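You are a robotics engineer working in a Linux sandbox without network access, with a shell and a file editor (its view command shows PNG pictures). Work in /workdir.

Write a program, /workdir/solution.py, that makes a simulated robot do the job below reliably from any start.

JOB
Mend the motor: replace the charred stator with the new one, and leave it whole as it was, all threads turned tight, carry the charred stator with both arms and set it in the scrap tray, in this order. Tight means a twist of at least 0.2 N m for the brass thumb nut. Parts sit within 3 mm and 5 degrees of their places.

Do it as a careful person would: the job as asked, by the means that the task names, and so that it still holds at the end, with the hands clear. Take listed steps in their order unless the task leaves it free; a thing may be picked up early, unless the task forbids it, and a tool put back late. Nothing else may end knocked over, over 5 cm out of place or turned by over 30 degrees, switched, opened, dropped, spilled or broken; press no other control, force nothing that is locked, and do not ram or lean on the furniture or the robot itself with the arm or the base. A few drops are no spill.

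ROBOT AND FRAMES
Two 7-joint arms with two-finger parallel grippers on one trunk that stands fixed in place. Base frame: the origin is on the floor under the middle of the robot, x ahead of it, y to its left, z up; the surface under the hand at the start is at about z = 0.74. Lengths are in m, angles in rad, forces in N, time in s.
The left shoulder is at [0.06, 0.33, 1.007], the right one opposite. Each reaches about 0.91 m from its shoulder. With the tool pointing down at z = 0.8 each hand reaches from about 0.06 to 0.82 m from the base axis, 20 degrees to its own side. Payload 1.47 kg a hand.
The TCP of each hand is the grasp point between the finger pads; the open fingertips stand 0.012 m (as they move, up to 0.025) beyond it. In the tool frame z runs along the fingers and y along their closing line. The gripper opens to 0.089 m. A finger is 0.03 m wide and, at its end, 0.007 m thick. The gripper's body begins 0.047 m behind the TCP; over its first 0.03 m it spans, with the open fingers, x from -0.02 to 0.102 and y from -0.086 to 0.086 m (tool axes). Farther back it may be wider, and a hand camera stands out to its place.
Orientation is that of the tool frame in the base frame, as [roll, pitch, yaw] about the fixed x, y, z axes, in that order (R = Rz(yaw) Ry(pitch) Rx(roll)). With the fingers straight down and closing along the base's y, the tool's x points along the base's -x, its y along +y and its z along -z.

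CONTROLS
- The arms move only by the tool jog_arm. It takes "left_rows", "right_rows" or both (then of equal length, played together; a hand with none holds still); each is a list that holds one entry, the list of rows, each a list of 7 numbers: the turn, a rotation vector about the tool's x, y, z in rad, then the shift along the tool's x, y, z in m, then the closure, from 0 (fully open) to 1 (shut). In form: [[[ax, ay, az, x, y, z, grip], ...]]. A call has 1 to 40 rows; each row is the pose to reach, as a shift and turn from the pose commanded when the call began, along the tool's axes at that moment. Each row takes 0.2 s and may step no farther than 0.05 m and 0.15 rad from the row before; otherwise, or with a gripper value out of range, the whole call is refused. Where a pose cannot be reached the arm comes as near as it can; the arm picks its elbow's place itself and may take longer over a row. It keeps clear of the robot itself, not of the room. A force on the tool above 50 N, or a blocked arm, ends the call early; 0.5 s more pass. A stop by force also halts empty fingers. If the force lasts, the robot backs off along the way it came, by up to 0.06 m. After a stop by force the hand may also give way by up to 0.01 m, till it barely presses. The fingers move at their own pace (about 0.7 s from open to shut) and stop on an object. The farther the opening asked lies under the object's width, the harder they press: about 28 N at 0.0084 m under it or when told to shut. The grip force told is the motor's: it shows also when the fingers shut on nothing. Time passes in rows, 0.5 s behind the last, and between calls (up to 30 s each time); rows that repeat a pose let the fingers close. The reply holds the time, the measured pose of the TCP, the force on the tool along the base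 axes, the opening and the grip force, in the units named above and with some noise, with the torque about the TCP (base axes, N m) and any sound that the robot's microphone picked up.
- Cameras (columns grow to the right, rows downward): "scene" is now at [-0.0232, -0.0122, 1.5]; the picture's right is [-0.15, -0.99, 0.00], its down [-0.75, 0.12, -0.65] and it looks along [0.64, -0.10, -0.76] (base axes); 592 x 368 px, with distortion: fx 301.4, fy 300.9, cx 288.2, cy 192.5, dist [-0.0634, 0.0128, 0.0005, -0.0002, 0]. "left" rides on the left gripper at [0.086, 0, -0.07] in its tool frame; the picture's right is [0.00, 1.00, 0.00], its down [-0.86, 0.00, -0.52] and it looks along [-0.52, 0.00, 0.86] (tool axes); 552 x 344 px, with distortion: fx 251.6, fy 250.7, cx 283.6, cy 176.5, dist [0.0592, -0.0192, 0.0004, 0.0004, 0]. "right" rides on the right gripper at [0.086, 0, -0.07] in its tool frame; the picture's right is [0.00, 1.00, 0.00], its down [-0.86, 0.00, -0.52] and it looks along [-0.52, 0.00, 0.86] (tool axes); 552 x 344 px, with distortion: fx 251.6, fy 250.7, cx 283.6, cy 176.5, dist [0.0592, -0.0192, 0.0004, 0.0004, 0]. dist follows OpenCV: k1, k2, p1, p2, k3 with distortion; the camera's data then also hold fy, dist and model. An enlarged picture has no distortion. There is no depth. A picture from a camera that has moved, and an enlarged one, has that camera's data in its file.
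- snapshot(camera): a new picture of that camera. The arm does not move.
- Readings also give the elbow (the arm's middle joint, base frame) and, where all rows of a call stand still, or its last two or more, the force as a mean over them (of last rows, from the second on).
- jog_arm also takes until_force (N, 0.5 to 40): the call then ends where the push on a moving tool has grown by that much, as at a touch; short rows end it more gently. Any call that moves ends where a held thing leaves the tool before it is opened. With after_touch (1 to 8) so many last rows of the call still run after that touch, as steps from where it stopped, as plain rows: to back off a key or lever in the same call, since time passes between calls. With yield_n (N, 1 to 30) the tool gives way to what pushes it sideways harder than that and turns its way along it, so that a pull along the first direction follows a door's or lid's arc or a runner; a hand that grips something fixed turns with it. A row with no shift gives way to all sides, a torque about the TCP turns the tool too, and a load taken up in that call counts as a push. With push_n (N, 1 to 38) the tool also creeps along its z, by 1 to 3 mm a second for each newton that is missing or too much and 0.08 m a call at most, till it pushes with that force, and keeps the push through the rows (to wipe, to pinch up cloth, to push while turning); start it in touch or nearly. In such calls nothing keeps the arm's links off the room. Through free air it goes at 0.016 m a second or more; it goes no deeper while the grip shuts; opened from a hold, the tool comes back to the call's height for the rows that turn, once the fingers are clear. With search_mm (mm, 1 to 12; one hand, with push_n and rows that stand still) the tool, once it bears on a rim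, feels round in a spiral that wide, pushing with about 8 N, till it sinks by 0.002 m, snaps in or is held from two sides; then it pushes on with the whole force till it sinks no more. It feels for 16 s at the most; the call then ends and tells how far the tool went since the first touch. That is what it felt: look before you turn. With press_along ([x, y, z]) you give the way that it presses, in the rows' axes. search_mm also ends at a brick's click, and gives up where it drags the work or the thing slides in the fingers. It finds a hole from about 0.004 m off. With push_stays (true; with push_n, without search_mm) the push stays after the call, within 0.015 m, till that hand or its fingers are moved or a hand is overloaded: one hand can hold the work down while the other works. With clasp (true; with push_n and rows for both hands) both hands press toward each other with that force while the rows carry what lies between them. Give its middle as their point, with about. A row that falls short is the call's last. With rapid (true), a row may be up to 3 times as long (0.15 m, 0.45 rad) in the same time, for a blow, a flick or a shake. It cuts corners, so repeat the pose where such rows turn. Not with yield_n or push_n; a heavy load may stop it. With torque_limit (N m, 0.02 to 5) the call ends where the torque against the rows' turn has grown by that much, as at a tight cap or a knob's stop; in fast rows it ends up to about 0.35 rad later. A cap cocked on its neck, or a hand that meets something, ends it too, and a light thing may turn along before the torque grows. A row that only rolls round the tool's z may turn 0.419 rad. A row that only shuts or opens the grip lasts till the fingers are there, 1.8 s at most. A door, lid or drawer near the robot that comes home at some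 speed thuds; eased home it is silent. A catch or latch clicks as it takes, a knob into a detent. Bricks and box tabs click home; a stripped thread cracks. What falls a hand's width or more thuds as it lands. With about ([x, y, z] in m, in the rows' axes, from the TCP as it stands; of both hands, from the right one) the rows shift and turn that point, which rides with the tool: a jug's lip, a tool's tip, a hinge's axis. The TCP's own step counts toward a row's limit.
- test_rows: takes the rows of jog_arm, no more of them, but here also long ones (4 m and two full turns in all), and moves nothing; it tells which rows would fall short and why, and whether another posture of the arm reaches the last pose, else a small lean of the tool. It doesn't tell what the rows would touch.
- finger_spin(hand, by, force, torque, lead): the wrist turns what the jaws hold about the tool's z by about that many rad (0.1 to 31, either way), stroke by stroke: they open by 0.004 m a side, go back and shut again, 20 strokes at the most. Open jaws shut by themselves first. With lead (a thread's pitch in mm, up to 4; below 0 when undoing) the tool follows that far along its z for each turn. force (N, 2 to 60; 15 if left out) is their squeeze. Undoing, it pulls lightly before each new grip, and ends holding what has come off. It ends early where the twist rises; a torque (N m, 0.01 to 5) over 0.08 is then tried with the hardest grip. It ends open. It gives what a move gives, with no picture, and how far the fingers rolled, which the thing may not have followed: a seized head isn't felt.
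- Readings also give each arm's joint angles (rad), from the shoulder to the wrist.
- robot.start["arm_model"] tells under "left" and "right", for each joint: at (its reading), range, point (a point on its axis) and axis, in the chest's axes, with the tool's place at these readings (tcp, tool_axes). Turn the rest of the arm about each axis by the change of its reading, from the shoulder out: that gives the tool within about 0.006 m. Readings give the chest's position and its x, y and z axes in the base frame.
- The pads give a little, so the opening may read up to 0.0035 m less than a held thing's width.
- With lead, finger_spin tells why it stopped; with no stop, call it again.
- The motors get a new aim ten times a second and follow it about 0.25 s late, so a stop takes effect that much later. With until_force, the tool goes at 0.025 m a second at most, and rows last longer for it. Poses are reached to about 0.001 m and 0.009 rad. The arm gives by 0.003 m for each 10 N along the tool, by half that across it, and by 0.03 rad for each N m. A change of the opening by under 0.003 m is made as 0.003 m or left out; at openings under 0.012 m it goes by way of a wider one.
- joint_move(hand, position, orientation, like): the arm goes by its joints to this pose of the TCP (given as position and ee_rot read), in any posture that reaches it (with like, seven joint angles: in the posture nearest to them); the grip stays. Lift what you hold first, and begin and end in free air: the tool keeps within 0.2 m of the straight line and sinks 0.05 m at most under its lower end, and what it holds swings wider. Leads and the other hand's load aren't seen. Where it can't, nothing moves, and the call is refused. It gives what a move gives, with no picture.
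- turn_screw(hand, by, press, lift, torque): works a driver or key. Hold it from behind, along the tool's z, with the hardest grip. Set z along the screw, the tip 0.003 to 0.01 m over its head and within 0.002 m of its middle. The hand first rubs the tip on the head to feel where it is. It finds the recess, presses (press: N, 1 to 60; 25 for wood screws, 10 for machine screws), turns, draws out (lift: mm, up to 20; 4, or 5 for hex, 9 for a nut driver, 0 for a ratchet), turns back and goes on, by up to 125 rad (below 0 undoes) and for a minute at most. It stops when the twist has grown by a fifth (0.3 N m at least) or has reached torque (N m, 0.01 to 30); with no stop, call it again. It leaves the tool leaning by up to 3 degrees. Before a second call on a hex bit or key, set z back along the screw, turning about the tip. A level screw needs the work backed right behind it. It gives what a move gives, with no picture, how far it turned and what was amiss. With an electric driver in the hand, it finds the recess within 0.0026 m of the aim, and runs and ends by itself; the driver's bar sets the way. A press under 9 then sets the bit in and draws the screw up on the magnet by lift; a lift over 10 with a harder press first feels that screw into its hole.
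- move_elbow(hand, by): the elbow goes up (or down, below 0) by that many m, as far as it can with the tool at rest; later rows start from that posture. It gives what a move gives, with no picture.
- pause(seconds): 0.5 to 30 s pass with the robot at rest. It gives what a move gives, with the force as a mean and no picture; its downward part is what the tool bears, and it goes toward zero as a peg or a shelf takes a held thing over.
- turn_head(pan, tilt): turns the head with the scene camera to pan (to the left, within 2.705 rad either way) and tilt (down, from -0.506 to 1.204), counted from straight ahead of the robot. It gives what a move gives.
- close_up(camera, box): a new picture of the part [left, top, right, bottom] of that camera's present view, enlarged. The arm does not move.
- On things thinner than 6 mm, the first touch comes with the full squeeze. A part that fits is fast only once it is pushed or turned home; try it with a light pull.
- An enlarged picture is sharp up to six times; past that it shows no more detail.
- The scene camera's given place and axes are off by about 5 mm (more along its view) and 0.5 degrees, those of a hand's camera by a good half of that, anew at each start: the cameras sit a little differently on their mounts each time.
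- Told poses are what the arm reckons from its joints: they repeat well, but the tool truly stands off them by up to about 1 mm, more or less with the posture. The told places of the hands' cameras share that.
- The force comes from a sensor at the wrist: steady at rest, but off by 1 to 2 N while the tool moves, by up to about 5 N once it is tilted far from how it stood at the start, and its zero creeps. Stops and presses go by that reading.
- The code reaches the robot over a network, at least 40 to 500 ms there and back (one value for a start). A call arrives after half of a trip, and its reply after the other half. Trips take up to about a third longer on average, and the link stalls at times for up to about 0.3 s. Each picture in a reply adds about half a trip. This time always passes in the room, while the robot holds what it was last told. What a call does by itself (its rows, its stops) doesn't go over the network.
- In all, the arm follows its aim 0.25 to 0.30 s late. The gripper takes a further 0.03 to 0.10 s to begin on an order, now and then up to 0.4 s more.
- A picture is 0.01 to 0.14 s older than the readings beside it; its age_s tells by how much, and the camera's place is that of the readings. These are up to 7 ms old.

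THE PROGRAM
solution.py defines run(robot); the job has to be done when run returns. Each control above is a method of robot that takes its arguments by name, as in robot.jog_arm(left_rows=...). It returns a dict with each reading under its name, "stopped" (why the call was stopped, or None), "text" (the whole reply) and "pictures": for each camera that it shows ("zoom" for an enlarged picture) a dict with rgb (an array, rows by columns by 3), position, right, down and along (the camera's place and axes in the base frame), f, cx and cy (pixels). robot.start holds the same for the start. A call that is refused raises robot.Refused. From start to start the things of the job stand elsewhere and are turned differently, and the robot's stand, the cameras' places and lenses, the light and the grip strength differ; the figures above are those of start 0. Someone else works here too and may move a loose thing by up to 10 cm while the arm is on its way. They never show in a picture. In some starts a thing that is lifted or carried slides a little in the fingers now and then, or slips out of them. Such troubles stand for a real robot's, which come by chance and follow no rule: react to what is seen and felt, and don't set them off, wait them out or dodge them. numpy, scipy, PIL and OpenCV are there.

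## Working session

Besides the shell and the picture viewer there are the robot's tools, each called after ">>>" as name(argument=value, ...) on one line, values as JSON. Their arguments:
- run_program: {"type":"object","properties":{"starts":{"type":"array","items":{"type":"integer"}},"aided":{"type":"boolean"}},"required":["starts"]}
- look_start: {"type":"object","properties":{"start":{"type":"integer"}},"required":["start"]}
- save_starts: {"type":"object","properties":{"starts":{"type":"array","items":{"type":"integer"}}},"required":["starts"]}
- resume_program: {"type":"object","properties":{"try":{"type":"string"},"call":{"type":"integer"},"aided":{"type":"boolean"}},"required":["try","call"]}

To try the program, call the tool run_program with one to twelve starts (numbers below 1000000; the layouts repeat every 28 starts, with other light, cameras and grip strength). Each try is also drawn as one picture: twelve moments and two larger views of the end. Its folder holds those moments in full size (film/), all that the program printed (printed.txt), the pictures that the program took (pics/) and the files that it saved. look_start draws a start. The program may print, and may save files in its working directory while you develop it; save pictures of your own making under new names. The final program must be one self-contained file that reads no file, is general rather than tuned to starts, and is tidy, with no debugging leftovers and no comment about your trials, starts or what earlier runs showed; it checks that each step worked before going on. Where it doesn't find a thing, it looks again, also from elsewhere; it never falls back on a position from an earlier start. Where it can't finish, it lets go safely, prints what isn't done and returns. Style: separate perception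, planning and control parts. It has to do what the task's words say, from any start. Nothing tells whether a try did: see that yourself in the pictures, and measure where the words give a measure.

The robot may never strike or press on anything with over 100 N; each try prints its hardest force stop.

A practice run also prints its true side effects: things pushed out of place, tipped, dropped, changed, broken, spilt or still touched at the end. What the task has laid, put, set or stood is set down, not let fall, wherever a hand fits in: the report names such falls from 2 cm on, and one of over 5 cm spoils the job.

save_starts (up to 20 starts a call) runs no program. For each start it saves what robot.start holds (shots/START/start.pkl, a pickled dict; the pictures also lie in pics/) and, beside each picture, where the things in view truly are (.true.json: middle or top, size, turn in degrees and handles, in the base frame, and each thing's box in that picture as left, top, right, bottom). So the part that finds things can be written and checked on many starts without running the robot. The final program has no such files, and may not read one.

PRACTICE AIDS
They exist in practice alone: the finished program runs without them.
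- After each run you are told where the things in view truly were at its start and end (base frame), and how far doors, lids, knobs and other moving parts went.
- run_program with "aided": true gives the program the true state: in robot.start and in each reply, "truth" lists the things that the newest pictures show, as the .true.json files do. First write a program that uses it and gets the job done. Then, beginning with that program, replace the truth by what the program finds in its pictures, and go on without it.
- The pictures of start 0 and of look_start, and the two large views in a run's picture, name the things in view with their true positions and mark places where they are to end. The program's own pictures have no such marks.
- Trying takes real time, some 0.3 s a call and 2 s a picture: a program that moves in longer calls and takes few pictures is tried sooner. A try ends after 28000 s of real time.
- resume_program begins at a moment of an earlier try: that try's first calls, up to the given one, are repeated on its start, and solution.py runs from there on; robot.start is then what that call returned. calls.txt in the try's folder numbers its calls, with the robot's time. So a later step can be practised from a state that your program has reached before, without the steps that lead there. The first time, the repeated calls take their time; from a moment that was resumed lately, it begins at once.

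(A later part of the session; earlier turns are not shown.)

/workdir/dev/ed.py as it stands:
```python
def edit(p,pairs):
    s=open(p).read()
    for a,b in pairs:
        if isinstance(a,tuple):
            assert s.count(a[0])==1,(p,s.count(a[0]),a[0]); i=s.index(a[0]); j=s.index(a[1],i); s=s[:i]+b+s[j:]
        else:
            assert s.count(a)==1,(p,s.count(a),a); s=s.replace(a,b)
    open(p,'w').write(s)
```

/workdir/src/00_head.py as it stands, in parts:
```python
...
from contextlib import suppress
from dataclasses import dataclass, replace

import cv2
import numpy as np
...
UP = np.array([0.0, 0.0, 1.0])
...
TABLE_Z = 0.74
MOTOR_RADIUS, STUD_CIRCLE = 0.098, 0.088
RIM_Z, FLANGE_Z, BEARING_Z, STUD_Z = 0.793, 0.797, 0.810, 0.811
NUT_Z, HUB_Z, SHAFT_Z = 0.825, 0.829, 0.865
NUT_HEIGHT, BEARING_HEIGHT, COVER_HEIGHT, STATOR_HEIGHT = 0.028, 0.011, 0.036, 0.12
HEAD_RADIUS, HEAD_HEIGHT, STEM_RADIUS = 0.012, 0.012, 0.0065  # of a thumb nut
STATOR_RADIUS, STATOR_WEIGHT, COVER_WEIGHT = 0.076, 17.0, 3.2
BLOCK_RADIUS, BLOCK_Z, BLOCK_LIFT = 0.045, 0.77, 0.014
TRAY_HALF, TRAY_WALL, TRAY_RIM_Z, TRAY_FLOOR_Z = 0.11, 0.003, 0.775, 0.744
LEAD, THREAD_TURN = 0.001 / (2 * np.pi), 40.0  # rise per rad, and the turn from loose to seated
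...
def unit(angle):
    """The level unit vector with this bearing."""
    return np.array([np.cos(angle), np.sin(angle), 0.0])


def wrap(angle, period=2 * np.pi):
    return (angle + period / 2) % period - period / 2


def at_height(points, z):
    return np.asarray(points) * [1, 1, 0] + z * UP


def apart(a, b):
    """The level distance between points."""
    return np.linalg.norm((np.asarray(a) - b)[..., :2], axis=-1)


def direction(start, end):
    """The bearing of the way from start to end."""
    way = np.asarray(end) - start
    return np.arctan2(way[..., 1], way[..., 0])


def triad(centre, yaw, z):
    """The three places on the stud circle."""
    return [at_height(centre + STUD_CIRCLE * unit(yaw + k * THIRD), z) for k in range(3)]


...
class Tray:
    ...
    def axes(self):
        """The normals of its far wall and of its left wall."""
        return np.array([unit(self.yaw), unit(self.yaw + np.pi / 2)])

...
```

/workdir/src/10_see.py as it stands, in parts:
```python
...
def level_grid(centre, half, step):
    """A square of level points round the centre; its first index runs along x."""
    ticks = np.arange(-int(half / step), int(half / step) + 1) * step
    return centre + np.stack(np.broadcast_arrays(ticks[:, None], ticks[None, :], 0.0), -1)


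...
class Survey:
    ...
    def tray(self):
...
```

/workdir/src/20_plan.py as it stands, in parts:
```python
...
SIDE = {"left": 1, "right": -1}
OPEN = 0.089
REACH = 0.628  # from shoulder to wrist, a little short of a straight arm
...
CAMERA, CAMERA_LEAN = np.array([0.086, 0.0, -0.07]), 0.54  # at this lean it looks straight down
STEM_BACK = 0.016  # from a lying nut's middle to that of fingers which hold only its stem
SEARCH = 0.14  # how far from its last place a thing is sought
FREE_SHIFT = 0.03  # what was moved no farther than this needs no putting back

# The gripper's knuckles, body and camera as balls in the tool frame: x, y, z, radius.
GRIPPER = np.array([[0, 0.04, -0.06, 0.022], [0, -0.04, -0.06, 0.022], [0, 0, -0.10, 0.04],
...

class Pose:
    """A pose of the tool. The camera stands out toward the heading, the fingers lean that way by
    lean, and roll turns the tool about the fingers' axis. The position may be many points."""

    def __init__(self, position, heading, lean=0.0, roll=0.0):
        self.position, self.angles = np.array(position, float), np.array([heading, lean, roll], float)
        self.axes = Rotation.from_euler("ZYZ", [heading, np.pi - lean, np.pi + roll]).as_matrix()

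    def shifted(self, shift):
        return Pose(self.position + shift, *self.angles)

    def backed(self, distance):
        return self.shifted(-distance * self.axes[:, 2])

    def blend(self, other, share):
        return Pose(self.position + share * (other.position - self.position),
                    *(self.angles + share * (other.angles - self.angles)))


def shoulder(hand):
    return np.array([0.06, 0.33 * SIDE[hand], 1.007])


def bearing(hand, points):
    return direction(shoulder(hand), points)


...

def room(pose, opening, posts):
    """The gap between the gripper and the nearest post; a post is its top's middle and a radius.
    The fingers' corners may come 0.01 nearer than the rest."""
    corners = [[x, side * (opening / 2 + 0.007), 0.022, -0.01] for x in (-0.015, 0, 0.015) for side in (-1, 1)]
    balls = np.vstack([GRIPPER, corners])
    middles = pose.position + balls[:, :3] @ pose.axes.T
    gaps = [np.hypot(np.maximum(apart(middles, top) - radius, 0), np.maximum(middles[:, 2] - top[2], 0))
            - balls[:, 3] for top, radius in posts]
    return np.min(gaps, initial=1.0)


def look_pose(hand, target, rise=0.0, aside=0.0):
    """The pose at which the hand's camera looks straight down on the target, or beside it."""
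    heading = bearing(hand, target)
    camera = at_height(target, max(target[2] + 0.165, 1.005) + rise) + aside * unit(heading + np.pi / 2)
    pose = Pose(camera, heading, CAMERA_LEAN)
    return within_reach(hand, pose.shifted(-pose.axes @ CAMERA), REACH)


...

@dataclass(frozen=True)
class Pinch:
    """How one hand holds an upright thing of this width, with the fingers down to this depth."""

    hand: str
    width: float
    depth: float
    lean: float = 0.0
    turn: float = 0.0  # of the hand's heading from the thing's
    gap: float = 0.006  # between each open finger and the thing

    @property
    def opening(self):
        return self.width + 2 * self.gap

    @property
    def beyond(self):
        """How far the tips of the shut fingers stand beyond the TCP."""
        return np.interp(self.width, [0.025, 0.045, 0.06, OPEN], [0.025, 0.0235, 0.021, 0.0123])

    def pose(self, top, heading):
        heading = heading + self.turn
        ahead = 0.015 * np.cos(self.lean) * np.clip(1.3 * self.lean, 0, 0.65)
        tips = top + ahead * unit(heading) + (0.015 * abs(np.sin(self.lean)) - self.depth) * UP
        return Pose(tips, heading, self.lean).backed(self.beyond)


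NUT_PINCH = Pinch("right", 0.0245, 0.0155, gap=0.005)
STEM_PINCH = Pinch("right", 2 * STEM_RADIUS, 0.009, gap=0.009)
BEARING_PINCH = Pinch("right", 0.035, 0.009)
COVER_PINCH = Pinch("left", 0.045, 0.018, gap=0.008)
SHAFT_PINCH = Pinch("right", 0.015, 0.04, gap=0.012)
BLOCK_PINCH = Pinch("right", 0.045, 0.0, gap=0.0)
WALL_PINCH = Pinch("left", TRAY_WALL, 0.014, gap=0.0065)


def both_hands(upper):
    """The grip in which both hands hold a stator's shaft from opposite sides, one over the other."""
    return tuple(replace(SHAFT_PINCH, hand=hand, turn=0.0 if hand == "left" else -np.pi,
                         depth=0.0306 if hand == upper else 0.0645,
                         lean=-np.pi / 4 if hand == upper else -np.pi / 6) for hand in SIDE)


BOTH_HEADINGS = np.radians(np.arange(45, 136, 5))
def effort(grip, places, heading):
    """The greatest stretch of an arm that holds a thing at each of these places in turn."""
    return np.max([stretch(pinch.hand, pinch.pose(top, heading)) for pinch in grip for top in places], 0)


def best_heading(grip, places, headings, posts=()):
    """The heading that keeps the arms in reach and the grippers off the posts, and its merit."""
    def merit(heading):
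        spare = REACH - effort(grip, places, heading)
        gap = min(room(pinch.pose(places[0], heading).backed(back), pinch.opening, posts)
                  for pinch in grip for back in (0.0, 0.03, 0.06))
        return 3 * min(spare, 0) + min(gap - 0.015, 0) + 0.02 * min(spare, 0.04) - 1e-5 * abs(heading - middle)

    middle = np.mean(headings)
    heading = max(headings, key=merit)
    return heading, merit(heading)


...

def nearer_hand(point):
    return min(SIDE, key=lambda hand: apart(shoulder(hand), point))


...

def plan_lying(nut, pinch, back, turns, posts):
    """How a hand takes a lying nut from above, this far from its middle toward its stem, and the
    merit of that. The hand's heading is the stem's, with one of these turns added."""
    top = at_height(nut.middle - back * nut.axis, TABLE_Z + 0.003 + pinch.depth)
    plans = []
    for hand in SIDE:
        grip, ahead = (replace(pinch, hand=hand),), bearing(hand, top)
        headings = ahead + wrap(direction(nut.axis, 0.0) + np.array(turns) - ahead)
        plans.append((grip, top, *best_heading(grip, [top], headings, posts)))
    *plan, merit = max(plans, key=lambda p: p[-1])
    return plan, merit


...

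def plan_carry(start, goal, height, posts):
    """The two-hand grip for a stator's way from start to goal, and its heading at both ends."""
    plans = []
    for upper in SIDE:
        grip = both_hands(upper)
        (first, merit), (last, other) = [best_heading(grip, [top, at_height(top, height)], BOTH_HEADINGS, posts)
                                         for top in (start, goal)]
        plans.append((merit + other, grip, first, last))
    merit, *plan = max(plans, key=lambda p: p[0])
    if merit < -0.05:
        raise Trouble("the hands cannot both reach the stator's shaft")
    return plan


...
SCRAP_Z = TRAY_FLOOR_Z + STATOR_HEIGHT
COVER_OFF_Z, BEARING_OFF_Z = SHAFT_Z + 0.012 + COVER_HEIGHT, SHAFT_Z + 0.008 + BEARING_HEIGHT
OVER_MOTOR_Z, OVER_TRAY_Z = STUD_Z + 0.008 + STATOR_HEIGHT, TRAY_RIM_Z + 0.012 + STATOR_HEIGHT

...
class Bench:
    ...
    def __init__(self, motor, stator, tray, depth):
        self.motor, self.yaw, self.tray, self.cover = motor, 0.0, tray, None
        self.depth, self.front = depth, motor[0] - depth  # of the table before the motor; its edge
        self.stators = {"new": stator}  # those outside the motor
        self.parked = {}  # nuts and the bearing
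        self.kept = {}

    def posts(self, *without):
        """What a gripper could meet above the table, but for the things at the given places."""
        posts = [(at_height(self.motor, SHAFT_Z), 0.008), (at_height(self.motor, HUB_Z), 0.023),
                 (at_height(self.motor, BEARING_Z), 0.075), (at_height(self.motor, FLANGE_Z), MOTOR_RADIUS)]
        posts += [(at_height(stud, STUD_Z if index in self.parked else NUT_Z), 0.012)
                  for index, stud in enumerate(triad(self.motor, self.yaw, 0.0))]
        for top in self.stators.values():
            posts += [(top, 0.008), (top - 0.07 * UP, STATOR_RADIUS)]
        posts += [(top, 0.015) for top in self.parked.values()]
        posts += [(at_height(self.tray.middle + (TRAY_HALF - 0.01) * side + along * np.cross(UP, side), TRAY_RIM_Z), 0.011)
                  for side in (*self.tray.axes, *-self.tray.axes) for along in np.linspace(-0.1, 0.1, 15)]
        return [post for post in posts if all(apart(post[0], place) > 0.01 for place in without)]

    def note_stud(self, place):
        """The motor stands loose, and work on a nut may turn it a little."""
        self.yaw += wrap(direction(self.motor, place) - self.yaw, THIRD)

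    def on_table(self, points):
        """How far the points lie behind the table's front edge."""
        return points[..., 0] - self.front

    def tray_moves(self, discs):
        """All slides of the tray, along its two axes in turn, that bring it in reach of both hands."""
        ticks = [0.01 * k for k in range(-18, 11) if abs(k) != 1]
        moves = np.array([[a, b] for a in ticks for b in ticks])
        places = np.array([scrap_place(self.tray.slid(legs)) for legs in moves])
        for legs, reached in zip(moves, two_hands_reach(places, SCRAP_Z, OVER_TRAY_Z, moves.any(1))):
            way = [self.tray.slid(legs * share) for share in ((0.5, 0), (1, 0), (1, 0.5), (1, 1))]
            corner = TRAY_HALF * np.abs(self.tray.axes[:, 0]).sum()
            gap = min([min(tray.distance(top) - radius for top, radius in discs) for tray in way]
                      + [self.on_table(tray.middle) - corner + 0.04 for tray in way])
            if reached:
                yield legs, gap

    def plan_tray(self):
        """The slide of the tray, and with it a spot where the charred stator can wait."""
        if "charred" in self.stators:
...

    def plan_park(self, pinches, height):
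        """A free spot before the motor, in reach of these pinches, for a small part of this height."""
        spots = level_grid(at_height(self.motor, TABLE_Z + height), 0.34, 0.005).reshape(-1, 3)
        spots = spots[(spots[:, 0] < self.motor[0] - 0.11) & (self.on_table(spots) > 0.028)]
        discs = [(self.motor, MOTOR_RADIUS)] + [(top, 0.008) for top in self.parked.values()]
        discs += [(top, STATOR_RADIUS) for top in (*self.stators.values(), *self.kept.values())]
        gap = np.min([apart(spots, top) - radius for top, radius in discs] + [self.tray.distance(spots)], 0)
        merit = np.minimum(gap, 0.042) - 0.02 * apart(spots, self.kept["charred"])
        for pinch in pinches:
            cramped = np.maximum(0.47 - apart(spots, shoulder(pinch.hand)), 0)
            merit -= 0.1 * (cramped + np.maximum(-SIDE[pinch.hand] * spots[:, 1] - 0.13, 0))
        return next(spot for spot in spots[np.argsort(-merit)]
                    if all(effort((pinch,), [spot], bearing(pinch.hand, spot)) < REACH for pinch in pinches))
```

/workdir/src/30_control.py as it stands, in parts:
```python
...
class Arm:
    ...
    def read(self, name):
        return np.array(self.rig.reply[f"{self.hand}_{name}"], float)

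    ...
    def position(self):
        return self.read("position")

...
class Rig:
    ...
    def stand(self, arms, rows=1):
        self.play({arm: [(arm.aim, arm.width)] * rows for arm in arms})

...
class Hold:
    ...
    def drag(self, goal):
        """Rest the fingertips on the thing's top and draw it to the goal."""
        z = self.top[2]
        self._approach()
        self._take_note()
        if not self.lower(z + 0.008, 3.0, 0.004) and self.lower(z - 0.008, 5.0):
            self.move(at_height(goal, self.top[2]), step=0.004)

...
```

View /workdir/pics/a.png

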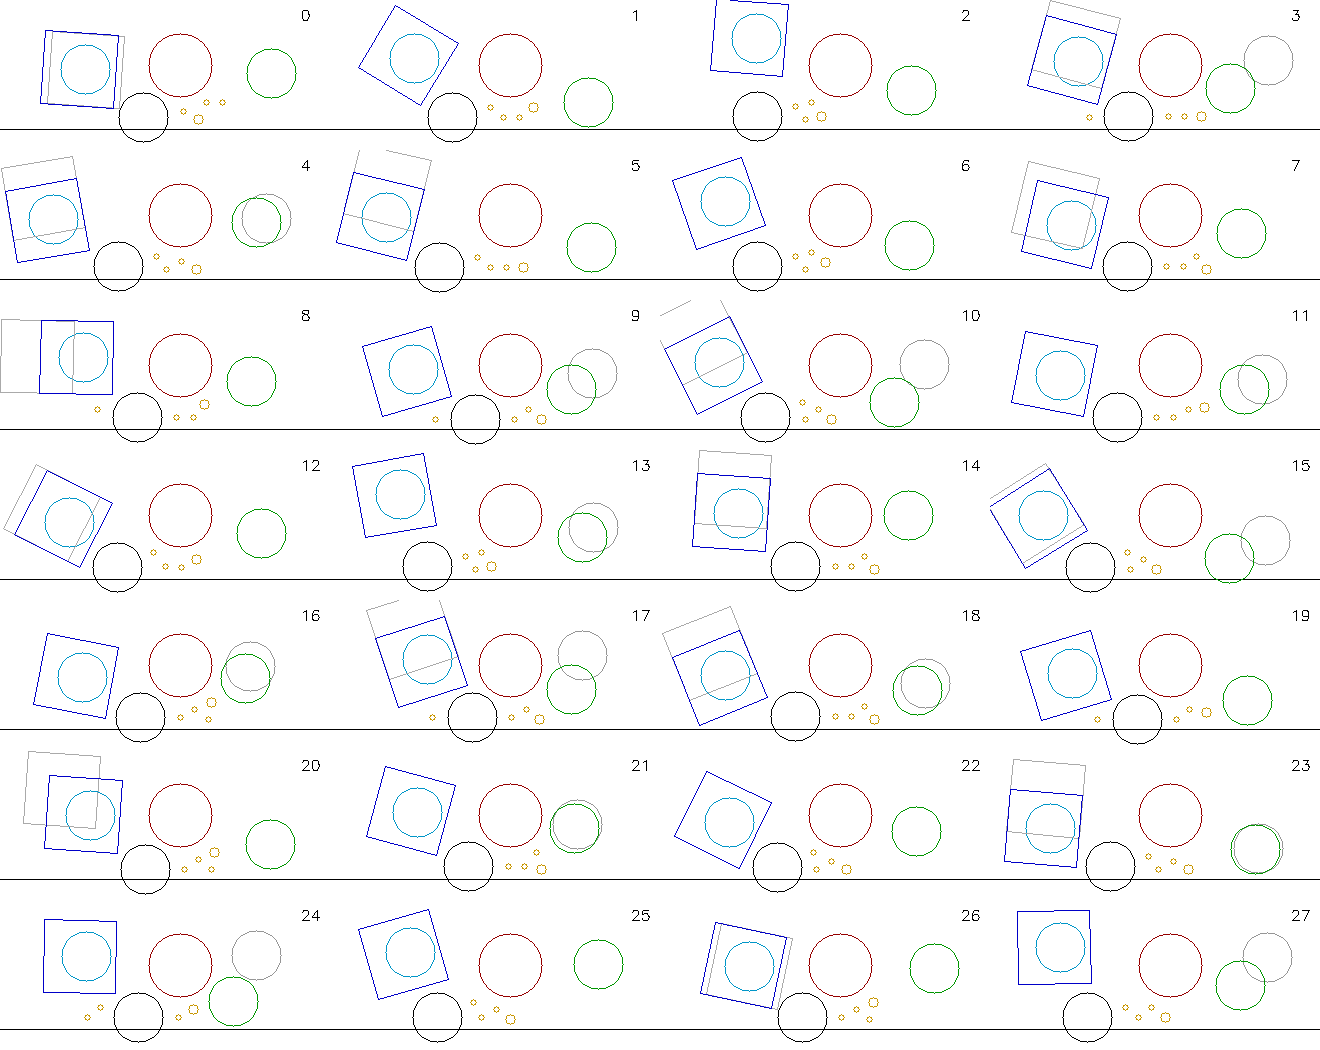

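```bash
cd /workdir && cp -r src src_ctx5
cat > /tmp/e1.py <<'E'
exec(open('dev/ed.py').read())
edit('src/00_head.py',[
("from dataclasses import dataclass, replace\n","from dataclasses import dataclass, replace\nfrom itertools import product\n"),
("RIM_Z, FLANGE_Z, BEARING_Z, STUD_Z = 0.793, 0.797, 0.810, 0.811\n",
 "CORE_Z, RIM_Z, FLANGE_Z, DOME_Z, BEARING_Z, STUD_Z = 0.789, 0.793, 0.797, 0.8085, 0.810, 0.811\n"),
("MOTOR_RADIUS, STUD_CIRCLE = 0.098, 0.088","MOTOR_RADIUS, STUD_CIRCLE, DOME_RADIUS = 0.098, 0.088, 0.074"),
(("@dataclass(frozen=True)\nclass Nut:","    @property\n    def upright"),'''@dataclass(frozen=True)
class Part:
    """A loose nut or bearing: the point under its middle on what it rests on, and the way from its
    lower end to its upper end as it is meant to stand."""

    foot: np.ndarray
    axis: np.ndarray

'''),
])
edit('src/20_plan.py',[
("STEM_BACK = 0.016  # from a lying nut's middle to that of fingers which hold only its stem\n",""),
(("# The gripper's knuckles","class Pose"),'''# The gripper's knuckles, body, wrist and camera as balls in the tool frame: x, y, z and a radius
# that takes in the room they should have. LOAD does the same for a small part in the fingers.
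GRIPPER = np.array([[0, 0.04, -0.06, 0.037], [0, -0.04, -0.06, 0.037], [0, 0, -0.10, 0.055],
                    [0, 0, -0.16, 0.06], [0, 0, -0.22, 0.06],
                    [0.05, 0, -0.072, 0.04], [0.085, 0, -0.072, 0.04], [0.085, 0, -0.10, 0.04]])
LOAD = np.array([[0, 0, 0.03, 0.025]])


'''),
(("def room(pose","def look_pose"),'''def clearances(pose, balls, posts):
    """How far each ball's middle is beside and above each post. A post is a row that holds the
    middle of its top and its radius."""
    middles = (pose.position + balls[:, :3] @ pose.axes.T)[:, None]
    return apart(middles, posts[:, :3]) - posts[:, 3], middles[..., 2] - posts[:, 2]


def crowding(pose, opening, posts):
    """How much room the gripper and its open fingers lack among the posts."""
    fingers = [[x, side * (opening / 2 + out), z, 0.005] for x in (-0.015, 0, 0.015) for side in (-1, 1)
               for out, z in ((-0.005, 0.022), (0.007, 0.022), (0.01, 0.0), (0.014, -0.025))]
    balls = np.vstack([GRIPPER, fingers])
    beside, above = clearances(pose, balls, posts)
    gaps = np.hypot(np.maximum(beside, 0), np.maximum(above, 0)) + np.minimum(np.maximum(beside, above), 0)
    return np.maximum(balls[:, 3:] - gaps, 0).max(0).sum()


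def low_way(start, goal, posts):
    """Poses from over the start to over the goal that carry a small part as low as the posts allow,
    so that it would not fall far."""
    length, balls = apart(start.position, goal.position), np.vstack([GRIPPER, LOAD])
    shares = np.linspace(0, 1, 2 + int(max(length / 0.018, np.abs(goal.angles - start.angles).sum() / 0.125)))
    poses, heights = [start.blend(goal, share) for share in shares], []
    posts = np.vstack([posts, [*at_height(start.position, TABLE_Z + 0.012), 1.0]])
    for pose in poses:
        beside, above = clearances(pose, balls, posts)
        heights.append(pose.position[2] + np.max((balls[:, 3:] - above) * (beside < balls[:, 3:]), initial=0))
    heights = np.max(heights - 1.2 * length * np.abs(shares[:, None] - shares), 1)
    return [Pose(at_height(pose.position, z), *pose.angles) for pose, z in zip(poses, heights)]


'''),
(("@dataclass(frozen=True)\nclass Pinch:","def both_hands"),'''@dataclass(frozen=True)
class Pinch:
    """How one hand holds a thing of this width, with the fingers down to this depth under its top."""

    hand: str
    width: float
    depth: float
    lean: float = 0.0
    ahead: float = 0.0  # from the thing's middle to that of the fingertips, along the hand's heading
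    turn: float = 0.0  # of the hand's heading from the thing's
    gap: float = 0.006  # between each open finger and the thing

    @property
    def opening(self):
        return self.width + 2 * self.gap

    @property
    def beyond(self):
        """How far the tips of the shut fingers stand beyond the TCP."""
        return np.interp(self.width, [0.025, 0.045, 0.06, OPEN], [0.025, 0.0235, 0.021, 0.0123])

    @property
    def tips(self):
        """The middle of the fingertips from the top: ahead, and up as the imaginary part."""
        return complex(self.ahead, 0.015 * abs(np.sin(self.lean)) - self.depth)

    def pose(self, top, heading):
        heading = heading + self.turn
        tips = top + self.tips.real * unit(heading) + self.tips.imag * UP
        return Pose(tips, heading, self.lean).backed(self.beyond)

    def leaned(self, lean, shift=0.0):
        """With this lean, and with the fingertips' lower corners brought toward the thing's middle."""
        return replace(self, lean=lean, ahead=shift + 0.015 * np.cos(lean) * np.clip(1.3 * lean, 0, 0.65))

    def pitched(self, by, before, after):
        """Once the hand has pitched the thing by this angle, about a point that lies at before and
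        then at after, as the tips are counted."""
        tips, lean = (self.tips - before) * np.exp(1j * by) + after, self.lean + by
        return replace(self, lean=lean, ahead=tips.real, depth=0.015 * abs(np.sin(lean)) - tips.imag)


NUT_PINCH = Pinch("right", 0.0245, 0.0155, gap=0.005)
CARRY_DEPTH = 0.02  # a nut that is off its thread leaves room for a deeper grip
BEARING_PINCH = Pinch("right", 0.035, 0.009)
COVER_PINCH = Pinch("left", 0.045, 0.018, gap=0.008)
SHAFT_PINCH = Pinch("right", 0.015, 0.04, gap=0.012)
BLOCK_PINCH = Pinch("right", 0.045, 0.0, gap=0.0)
WALL_PINCH = Pinch("left", TRAY_WALL, 0.014, gap=0.0065)


'''),
(("def best_heading","def nearer_hand"),'''def merit(grip, places, heading, posts):
    """Not below zero if the arms reach all the places and the grippers have room at the first."""
    spare = REACH - effort(grip, places, heading)
    lack = max(crowding(pinch.pose(places[0], heading).backed(back), pinch.opening, posts)
               for pinch in grip for back in (0.0, 0.03, 0.06))
    return 3 * min(spare, 0) + 0.02 * min(spare, 0.04) - lack


def best_heading(grip, places, headings, posts):
    """The best of these headings, and its merit."""
    middle = np.mean(headings)
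    heading = max(headings, key=lambda h: merit(grip, places, h, posts) - 1e-5 * abs(h - middle))
    return heading, merit(grip, places, heading, posts)


def all_headings(hand, point):
    return bearing(hand, point) + np.linspace(-2.4, 2.4, 33)


def free_heading(pinch, places, posts):
    """The best heading for one hand on a round thing, and its merit."""
    return best_heading((pinch,), places, all_headings(pinch.hand, places[0]), posts)


def leaning(pinch, places, headings=None):
    """The pinch with the least lean that reaches all the places, at all the headings if given."""
    for lean in np.arange(0.0, 0.71, 0.05):
        if all(effort((pinch.leaned(lean),), [top], heading) < REACH for top in places
               for heading in headings or [bearing(pinch.hand, top)]):
            break
    return pinch.leaned(lean)


'''),
(("def plan_lying","def plan_carry"),'''@dataclass(frozen=True)
class Pick:
    """A way to move a loose part, counted from its foot: the pinch that takes it and its heading,
    the pinch that sets it down, and the part's axis then, for a hand that heads straight ahead."""

    pinch: Pinch
    heading: float
    after: Pinch
    axis: np.ndarray
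    liking: float = 0.0


def righting_picks(nut):
    """Picks that pitch a nut by its head: from its side onto its stem, or from its head onto its side."""
    lying, standing = complex(-0.008, HEAD_RADIUS), complex(0, NUT_HEIGHT - HEAD_HEIGHT / 2)
    for hand in SIDE:
        pinch, ahead = replace(NUT_PINCH, hand=hand, depth=-0.0025, gap=0.007), bearing(hand, nut.foot)
        if nut.lying:
            stem = direction(nut.axis, 0.0)
            for heading, head, lean, shift, by in ((stem, lying, 0.95, 0.004, -1.4),
                                                   (stem + np.pi, -lying.conjugate(), -0.45, -0.004, 1.4)):
                grip = pinch.leaned(lean, head.real + shift)
                yield Pick(grip, ahead + wrap(heading - ahead), grip.pitched(by, head, standing), UP, 0.004)
        elif not nut.upright:
            grip = pinch.leaned(0.95, 0.004)
            after = grip.pitched(-1.4, complex(0, HEAD_HEIGHT / 2), lying)
            yield from (Pick(grip, heading, after, -unit(0.0), 0.004) for heading in all_headings(hand, nut.foot))


def shifting_picks(part, pinch):
    """Picks that move a part as it lies; one that lies on its side is taken across or along."""
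    for hand, lean, shift in product(SIDE, (0.0, 0.35, 0.7), (0.0, -0.007, 0.007)):
        grip, ahead = replace(pinch, hand=hand).leaned(lean, shift), bearing(hand, part.foot)
        liking = -0.001 * lean - 0.1 * abs(shift)
        if part.lying:
            for turn, skew in product(np.arange(4) * np.pi / 2, (0.0, -0.3, 0.3)):
                heading = ahead + wrap(direction(0.0, part.axis) + turn + skew - ahead)
                yield Pick(grip, heading, grip, unit(-turn), liking - 0.003 * abs(skew) - 0.001 * abs(np.sin(turn)))
        else:
            yield from (Pick(grip, heading, grip, part.axis, liking) for heading in all_headings(hand, part.foot))


def plan_pick(name, part, posts, failed):
    """The best way to right a loose part, or else to move it, but none like those that failed."""
    def worth(pick):
        again = sum(pick.pinch.lean == other.pinch.lean and abs(wrap(pick.heading - other.heading)) < 0.25
                    for other in failed)
        return merit((pick.pinch,), [part.foot], pick.heading, posts) + pick.liking - 0.005 * again

    if name == "bearing":
        pinch = replace(BEARING_PINCH, depth=-0.002)
    elif part.upright:
        pinch = replace(NUT_PINCH, depth=CARRY_DEPTH - NUT_HEIGHT)
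    else:
        pinch = replace(NUT_PINCH, width=0.026, depth=-0.0025, gap=0.008)
    return max([*righting_picks(part), *shifting_picks(part, pinch)], key=worth)


def plan_put(pick, foot, posts):
    """The heading at which to set down what was picked; one left lying should be easy to right."""
    def worth(heading):
        part = Part(foot, Rotation.from_rotvec(heading * UP).apply(pick.axis))
        later = [merit((p.pinch,), [foot], p.heading, posts) for p in righting_picks(part)] if part.lying else [0]
        return merit((pick.after,), [foot], heading, posts) + max(later) - 1e-4 * abs(heading - pick.heading)

    return max(all_headings(pick.after.hand, foot), key=worth)


'''),
("""        (first, merit), (last, other) = [best_heading(grip, [top, at_height(top, height)], BOTH_HEADINGS, posts)
                                         for top in (start, goal)]
        plans.append((merit + other, grip, first, last))
    merit, *plan = max(plans, key=lambda p: p[0])
    if merit < -0.05:""","""        (first, here), (last, there) = [best_heading(grip, [top, at_height(top, height)], BOTH_HEADINGS, posts)
                                        for top in (start, goal)]
        plans.append((here + there, grip, first, last))
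    worth, *plan = max(plans, key=lambda p: p[0])
    if worth < -0.05:"""),
("COVER_OFF_Z, BEARING_OFF_Z = SHAFT_Z + 0.012 + COVER_HEIGHT, SHAFT_Z + 0.008 + BEARING_HEIGHT",
 "COVER_OFF_Z, BEARING_OFF_Z = SHAFT_Z + 0.016 + COVER_HEIGHT, SHAFT_Z + 0.012 + BEARING_HEIGHT\nNUT_LOOSE_Z, NUT_OFF_Z = NUT_Z + LEAD * THREAD_TURN, STUD_Z + 0.018 + NUT_HEIGHT"),
("TRAY_RIM_Z + 0.012 + STATOR_HEIGHT","TRAY_RIM_Z + 0.018 + STATOR_HEIGHT"),
(("        self.stators = {\"new\": stator}","    def note_stud"),'''        self.stators = {"new": stator}  # those outside the motor
        self.off = set()  # the other parts that are off the motor
        self.parked = {}  # where the nuts and the bearing are while they are off and in no hand
        self.kept = {}

    def studs(self):
        """The tops of the studs, or of the nuts that are on them."""
        return [at_height(stud, STUD_Z if index in self.off else NUT_Z)
                for index, stud in enumerate(triad(self.motor, self.yaw, 0.0))]

    def posts(self, *without):
        """What a gripper could meet above the table, but for the things at the given places."""
        if "cover" in self.off:
            motor = [(BEARING_Z if "bearing" not in self.off else FLANGE_Z, 0.018), (RIM_Z, MOTOR_RADIUS)]
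        else:
            motor = [(HUB_Z, 0.023), (DOME_Z, DOME_RADIUS), (FLANGE_Z, MOTOR_RADIUS)]
        posts = [(at_height(self.motor, z), radius) for z, radius in motor + [(SHAFT_Z, 0.008)]]
        posts += [(top, HEAD_RADIUS if top[2] > STUD_Z else 0.004) for top in self.studs()]
        for top in self.stators.values():
            posts += [(top, 0.008), (top - 0.07 * UP, STATOR_RADIUS)]
        posts += [(top, 0.018) for top in self.parked.values()]
        if "new" not in self.stators:
            posts += [(at_height(self.kept["new"], BLOCK_Z), BLOCK_RADIUS)]
        if self.cover is not None:
            posts += [(self.cover, 0.023), (self.cover + (DOME_Z - HUB_Z) * UP, MOTOR_RADIUS)]
        rim = at_height(self.tray.middle, TRAY_RIM_Z)
        posts += [(rim + (TRAY_HALF - 0.01) * side + along * np.cross(UP, side), 0.011)
                  for side in (*self.tray.axes, *-self.tray.axes) for along in np.linspace(-0.1, 0.1, 15)]
        return np.array([[*top, radius] for top, radius in posts if all(apart(top, place) > 0.01 for place in without)])

    def ground(self, point):
        """The height of what a small part at this point rests on."""
        distance = apart(point, self.motor)
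        if distance < MOTOR_RADIUS and "cover" in self.off:
            return CORE_Z if distance < STATOR_RADIUS else RIM_Z
        if distance < MOTOR_RADIUS:
            return DOME_Z if distance < DOME_RADIUS else FLANGE_Z
        return TABLE_Z if self.tray.distance(point) > 0 else TRAY_FLOOR_Z

    def is_handy(self, top, pinch):
        """Whether an upright part there is out of the way on the table, and this pinch can take it."""
        clear = all(apart(top, spot) > STATOR_RADIUS + 0.02 for spot in self.kept.values())
        return clear and self.ground(top) == TABLE_Z and free_heading(pinch, [top], self.posts(top))[1] > -0.003

'''),
(("    def plan_park(self","    return next(spot for spot"),'''    def plan_park(self, pinches):
        """A free spot on the table before the motor, well off its edge and in reach of these pinches."""
        spots = level_grid(at_height(self.motor, TABLE_Z), 0.34, 0.005).reshape(-1, 3)
        spots = spots[(spots[:, 0] < self.motor[0] - 0.07) & (self.on_table(spots) > 0.028)]
        discs = [(self.motor, MOTOR_RADIUS)] + [(top, 0.008) for top in self.parked.values()]
        discs += [(top, STATOR_RADIUS) for top in (*self.stators.values(), *self.kept.values())]
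        gap = np.min([apart(spots, top) - radius for top, radius in discs] + [self.tray.distance(spots)], 0)
        worth = np.minimum(gap, 0.038) + 0.2 * np.minimum(self.on_table(spots), 0.08) - 0.03 * apart(spots, self.motor)
        for pinch in pinches:
            cramped = np.maximum(0.47 - apart(spots, shoulder(pinch.hand)), 0)
            worth -= 0.1 * (cramped + np.maximum(-SIDE[pinch.hand] * spots[:, 1] - 0.13, 0))
    '''),
])
s=open('src/20_plan.py').read()
i=s.index('    return next(spot for spot')
s=s[:i]+'''    posts, spots = self.posts(), spots[np.argsort(-worth)][:600:4]
        for spot in spots:
            if all(free_heading(pinch, [spot + max(pinch.depth + 0.005, 0) * UP], posts)[1] > -0.002 for pinch in pinches):
                return spot
        return spots[0]
'''
open('src/20_plan.py','w').write(s)
E
python3 /tmp/e1.py && tail -22 src/20_plan.py
```

```text
        gap = self.on_table(spots) - BLOCK_RADIUS
        for share in (0.4, 0.7, 1.0):
            for top, radius in discs:
                gap = np.minimum(gap, apart(start + share * (spots - start), top) - radius - STATOR_RADIUS)
        return spots[np.argmax(np.minimum(gap, 0.015) - 0.1 * apart(spots, start) + reached)]

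    def plan_park(self, pinches):
        """A free spot on the table before the motor, well off its edge and in reach of these pinches."""
        spots = level_grid(at_height(self.motor, TABLE_Z), 0.34, 0.005).reshape(-1, 3)
        spots = spots[(spots[:, 0] < self.motor[0] - 0.07) & (self.on_table(spots) > 0.028)]
        discs = [(self.motor, MOTOR_RADIUS)] + [(top, 0.008) for top in self.parked.values()]
        discs += [(top, STATOR_RADIUS) for top in (*self.stators.values(), *self.kept.values())]
        gap = np.min([apart(spots, top) - radius for top, radius in discs] + [self.tray.distance(spots)], 0)
        worth = np.minimum(gap, 0.038) + 0.2 * np.minimum(self.on_table(spots), 0.08) - 0.03 * apart(spots, self.motor)
        for pinch in pinches:
            cramped = np.maximum(0.47 - apart(spots, shoulder(pinch.hand)), 0)
            worth -= 0.1 * (cramped + np.maximum(-SIDE[pinch.hand] * spots[:, 1] - 0.13, 0))
        posts, spots = self.posts(), spots[np.argsort(-worth)][:600:4]
        for spot in spots:
            if all(free_heading(pinch, [spot + max(pinch.depth + 0.005, 0) * UP], posts)[1] > -0.002 for pinch in pinches):
                return spot
        return spots[0]
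```

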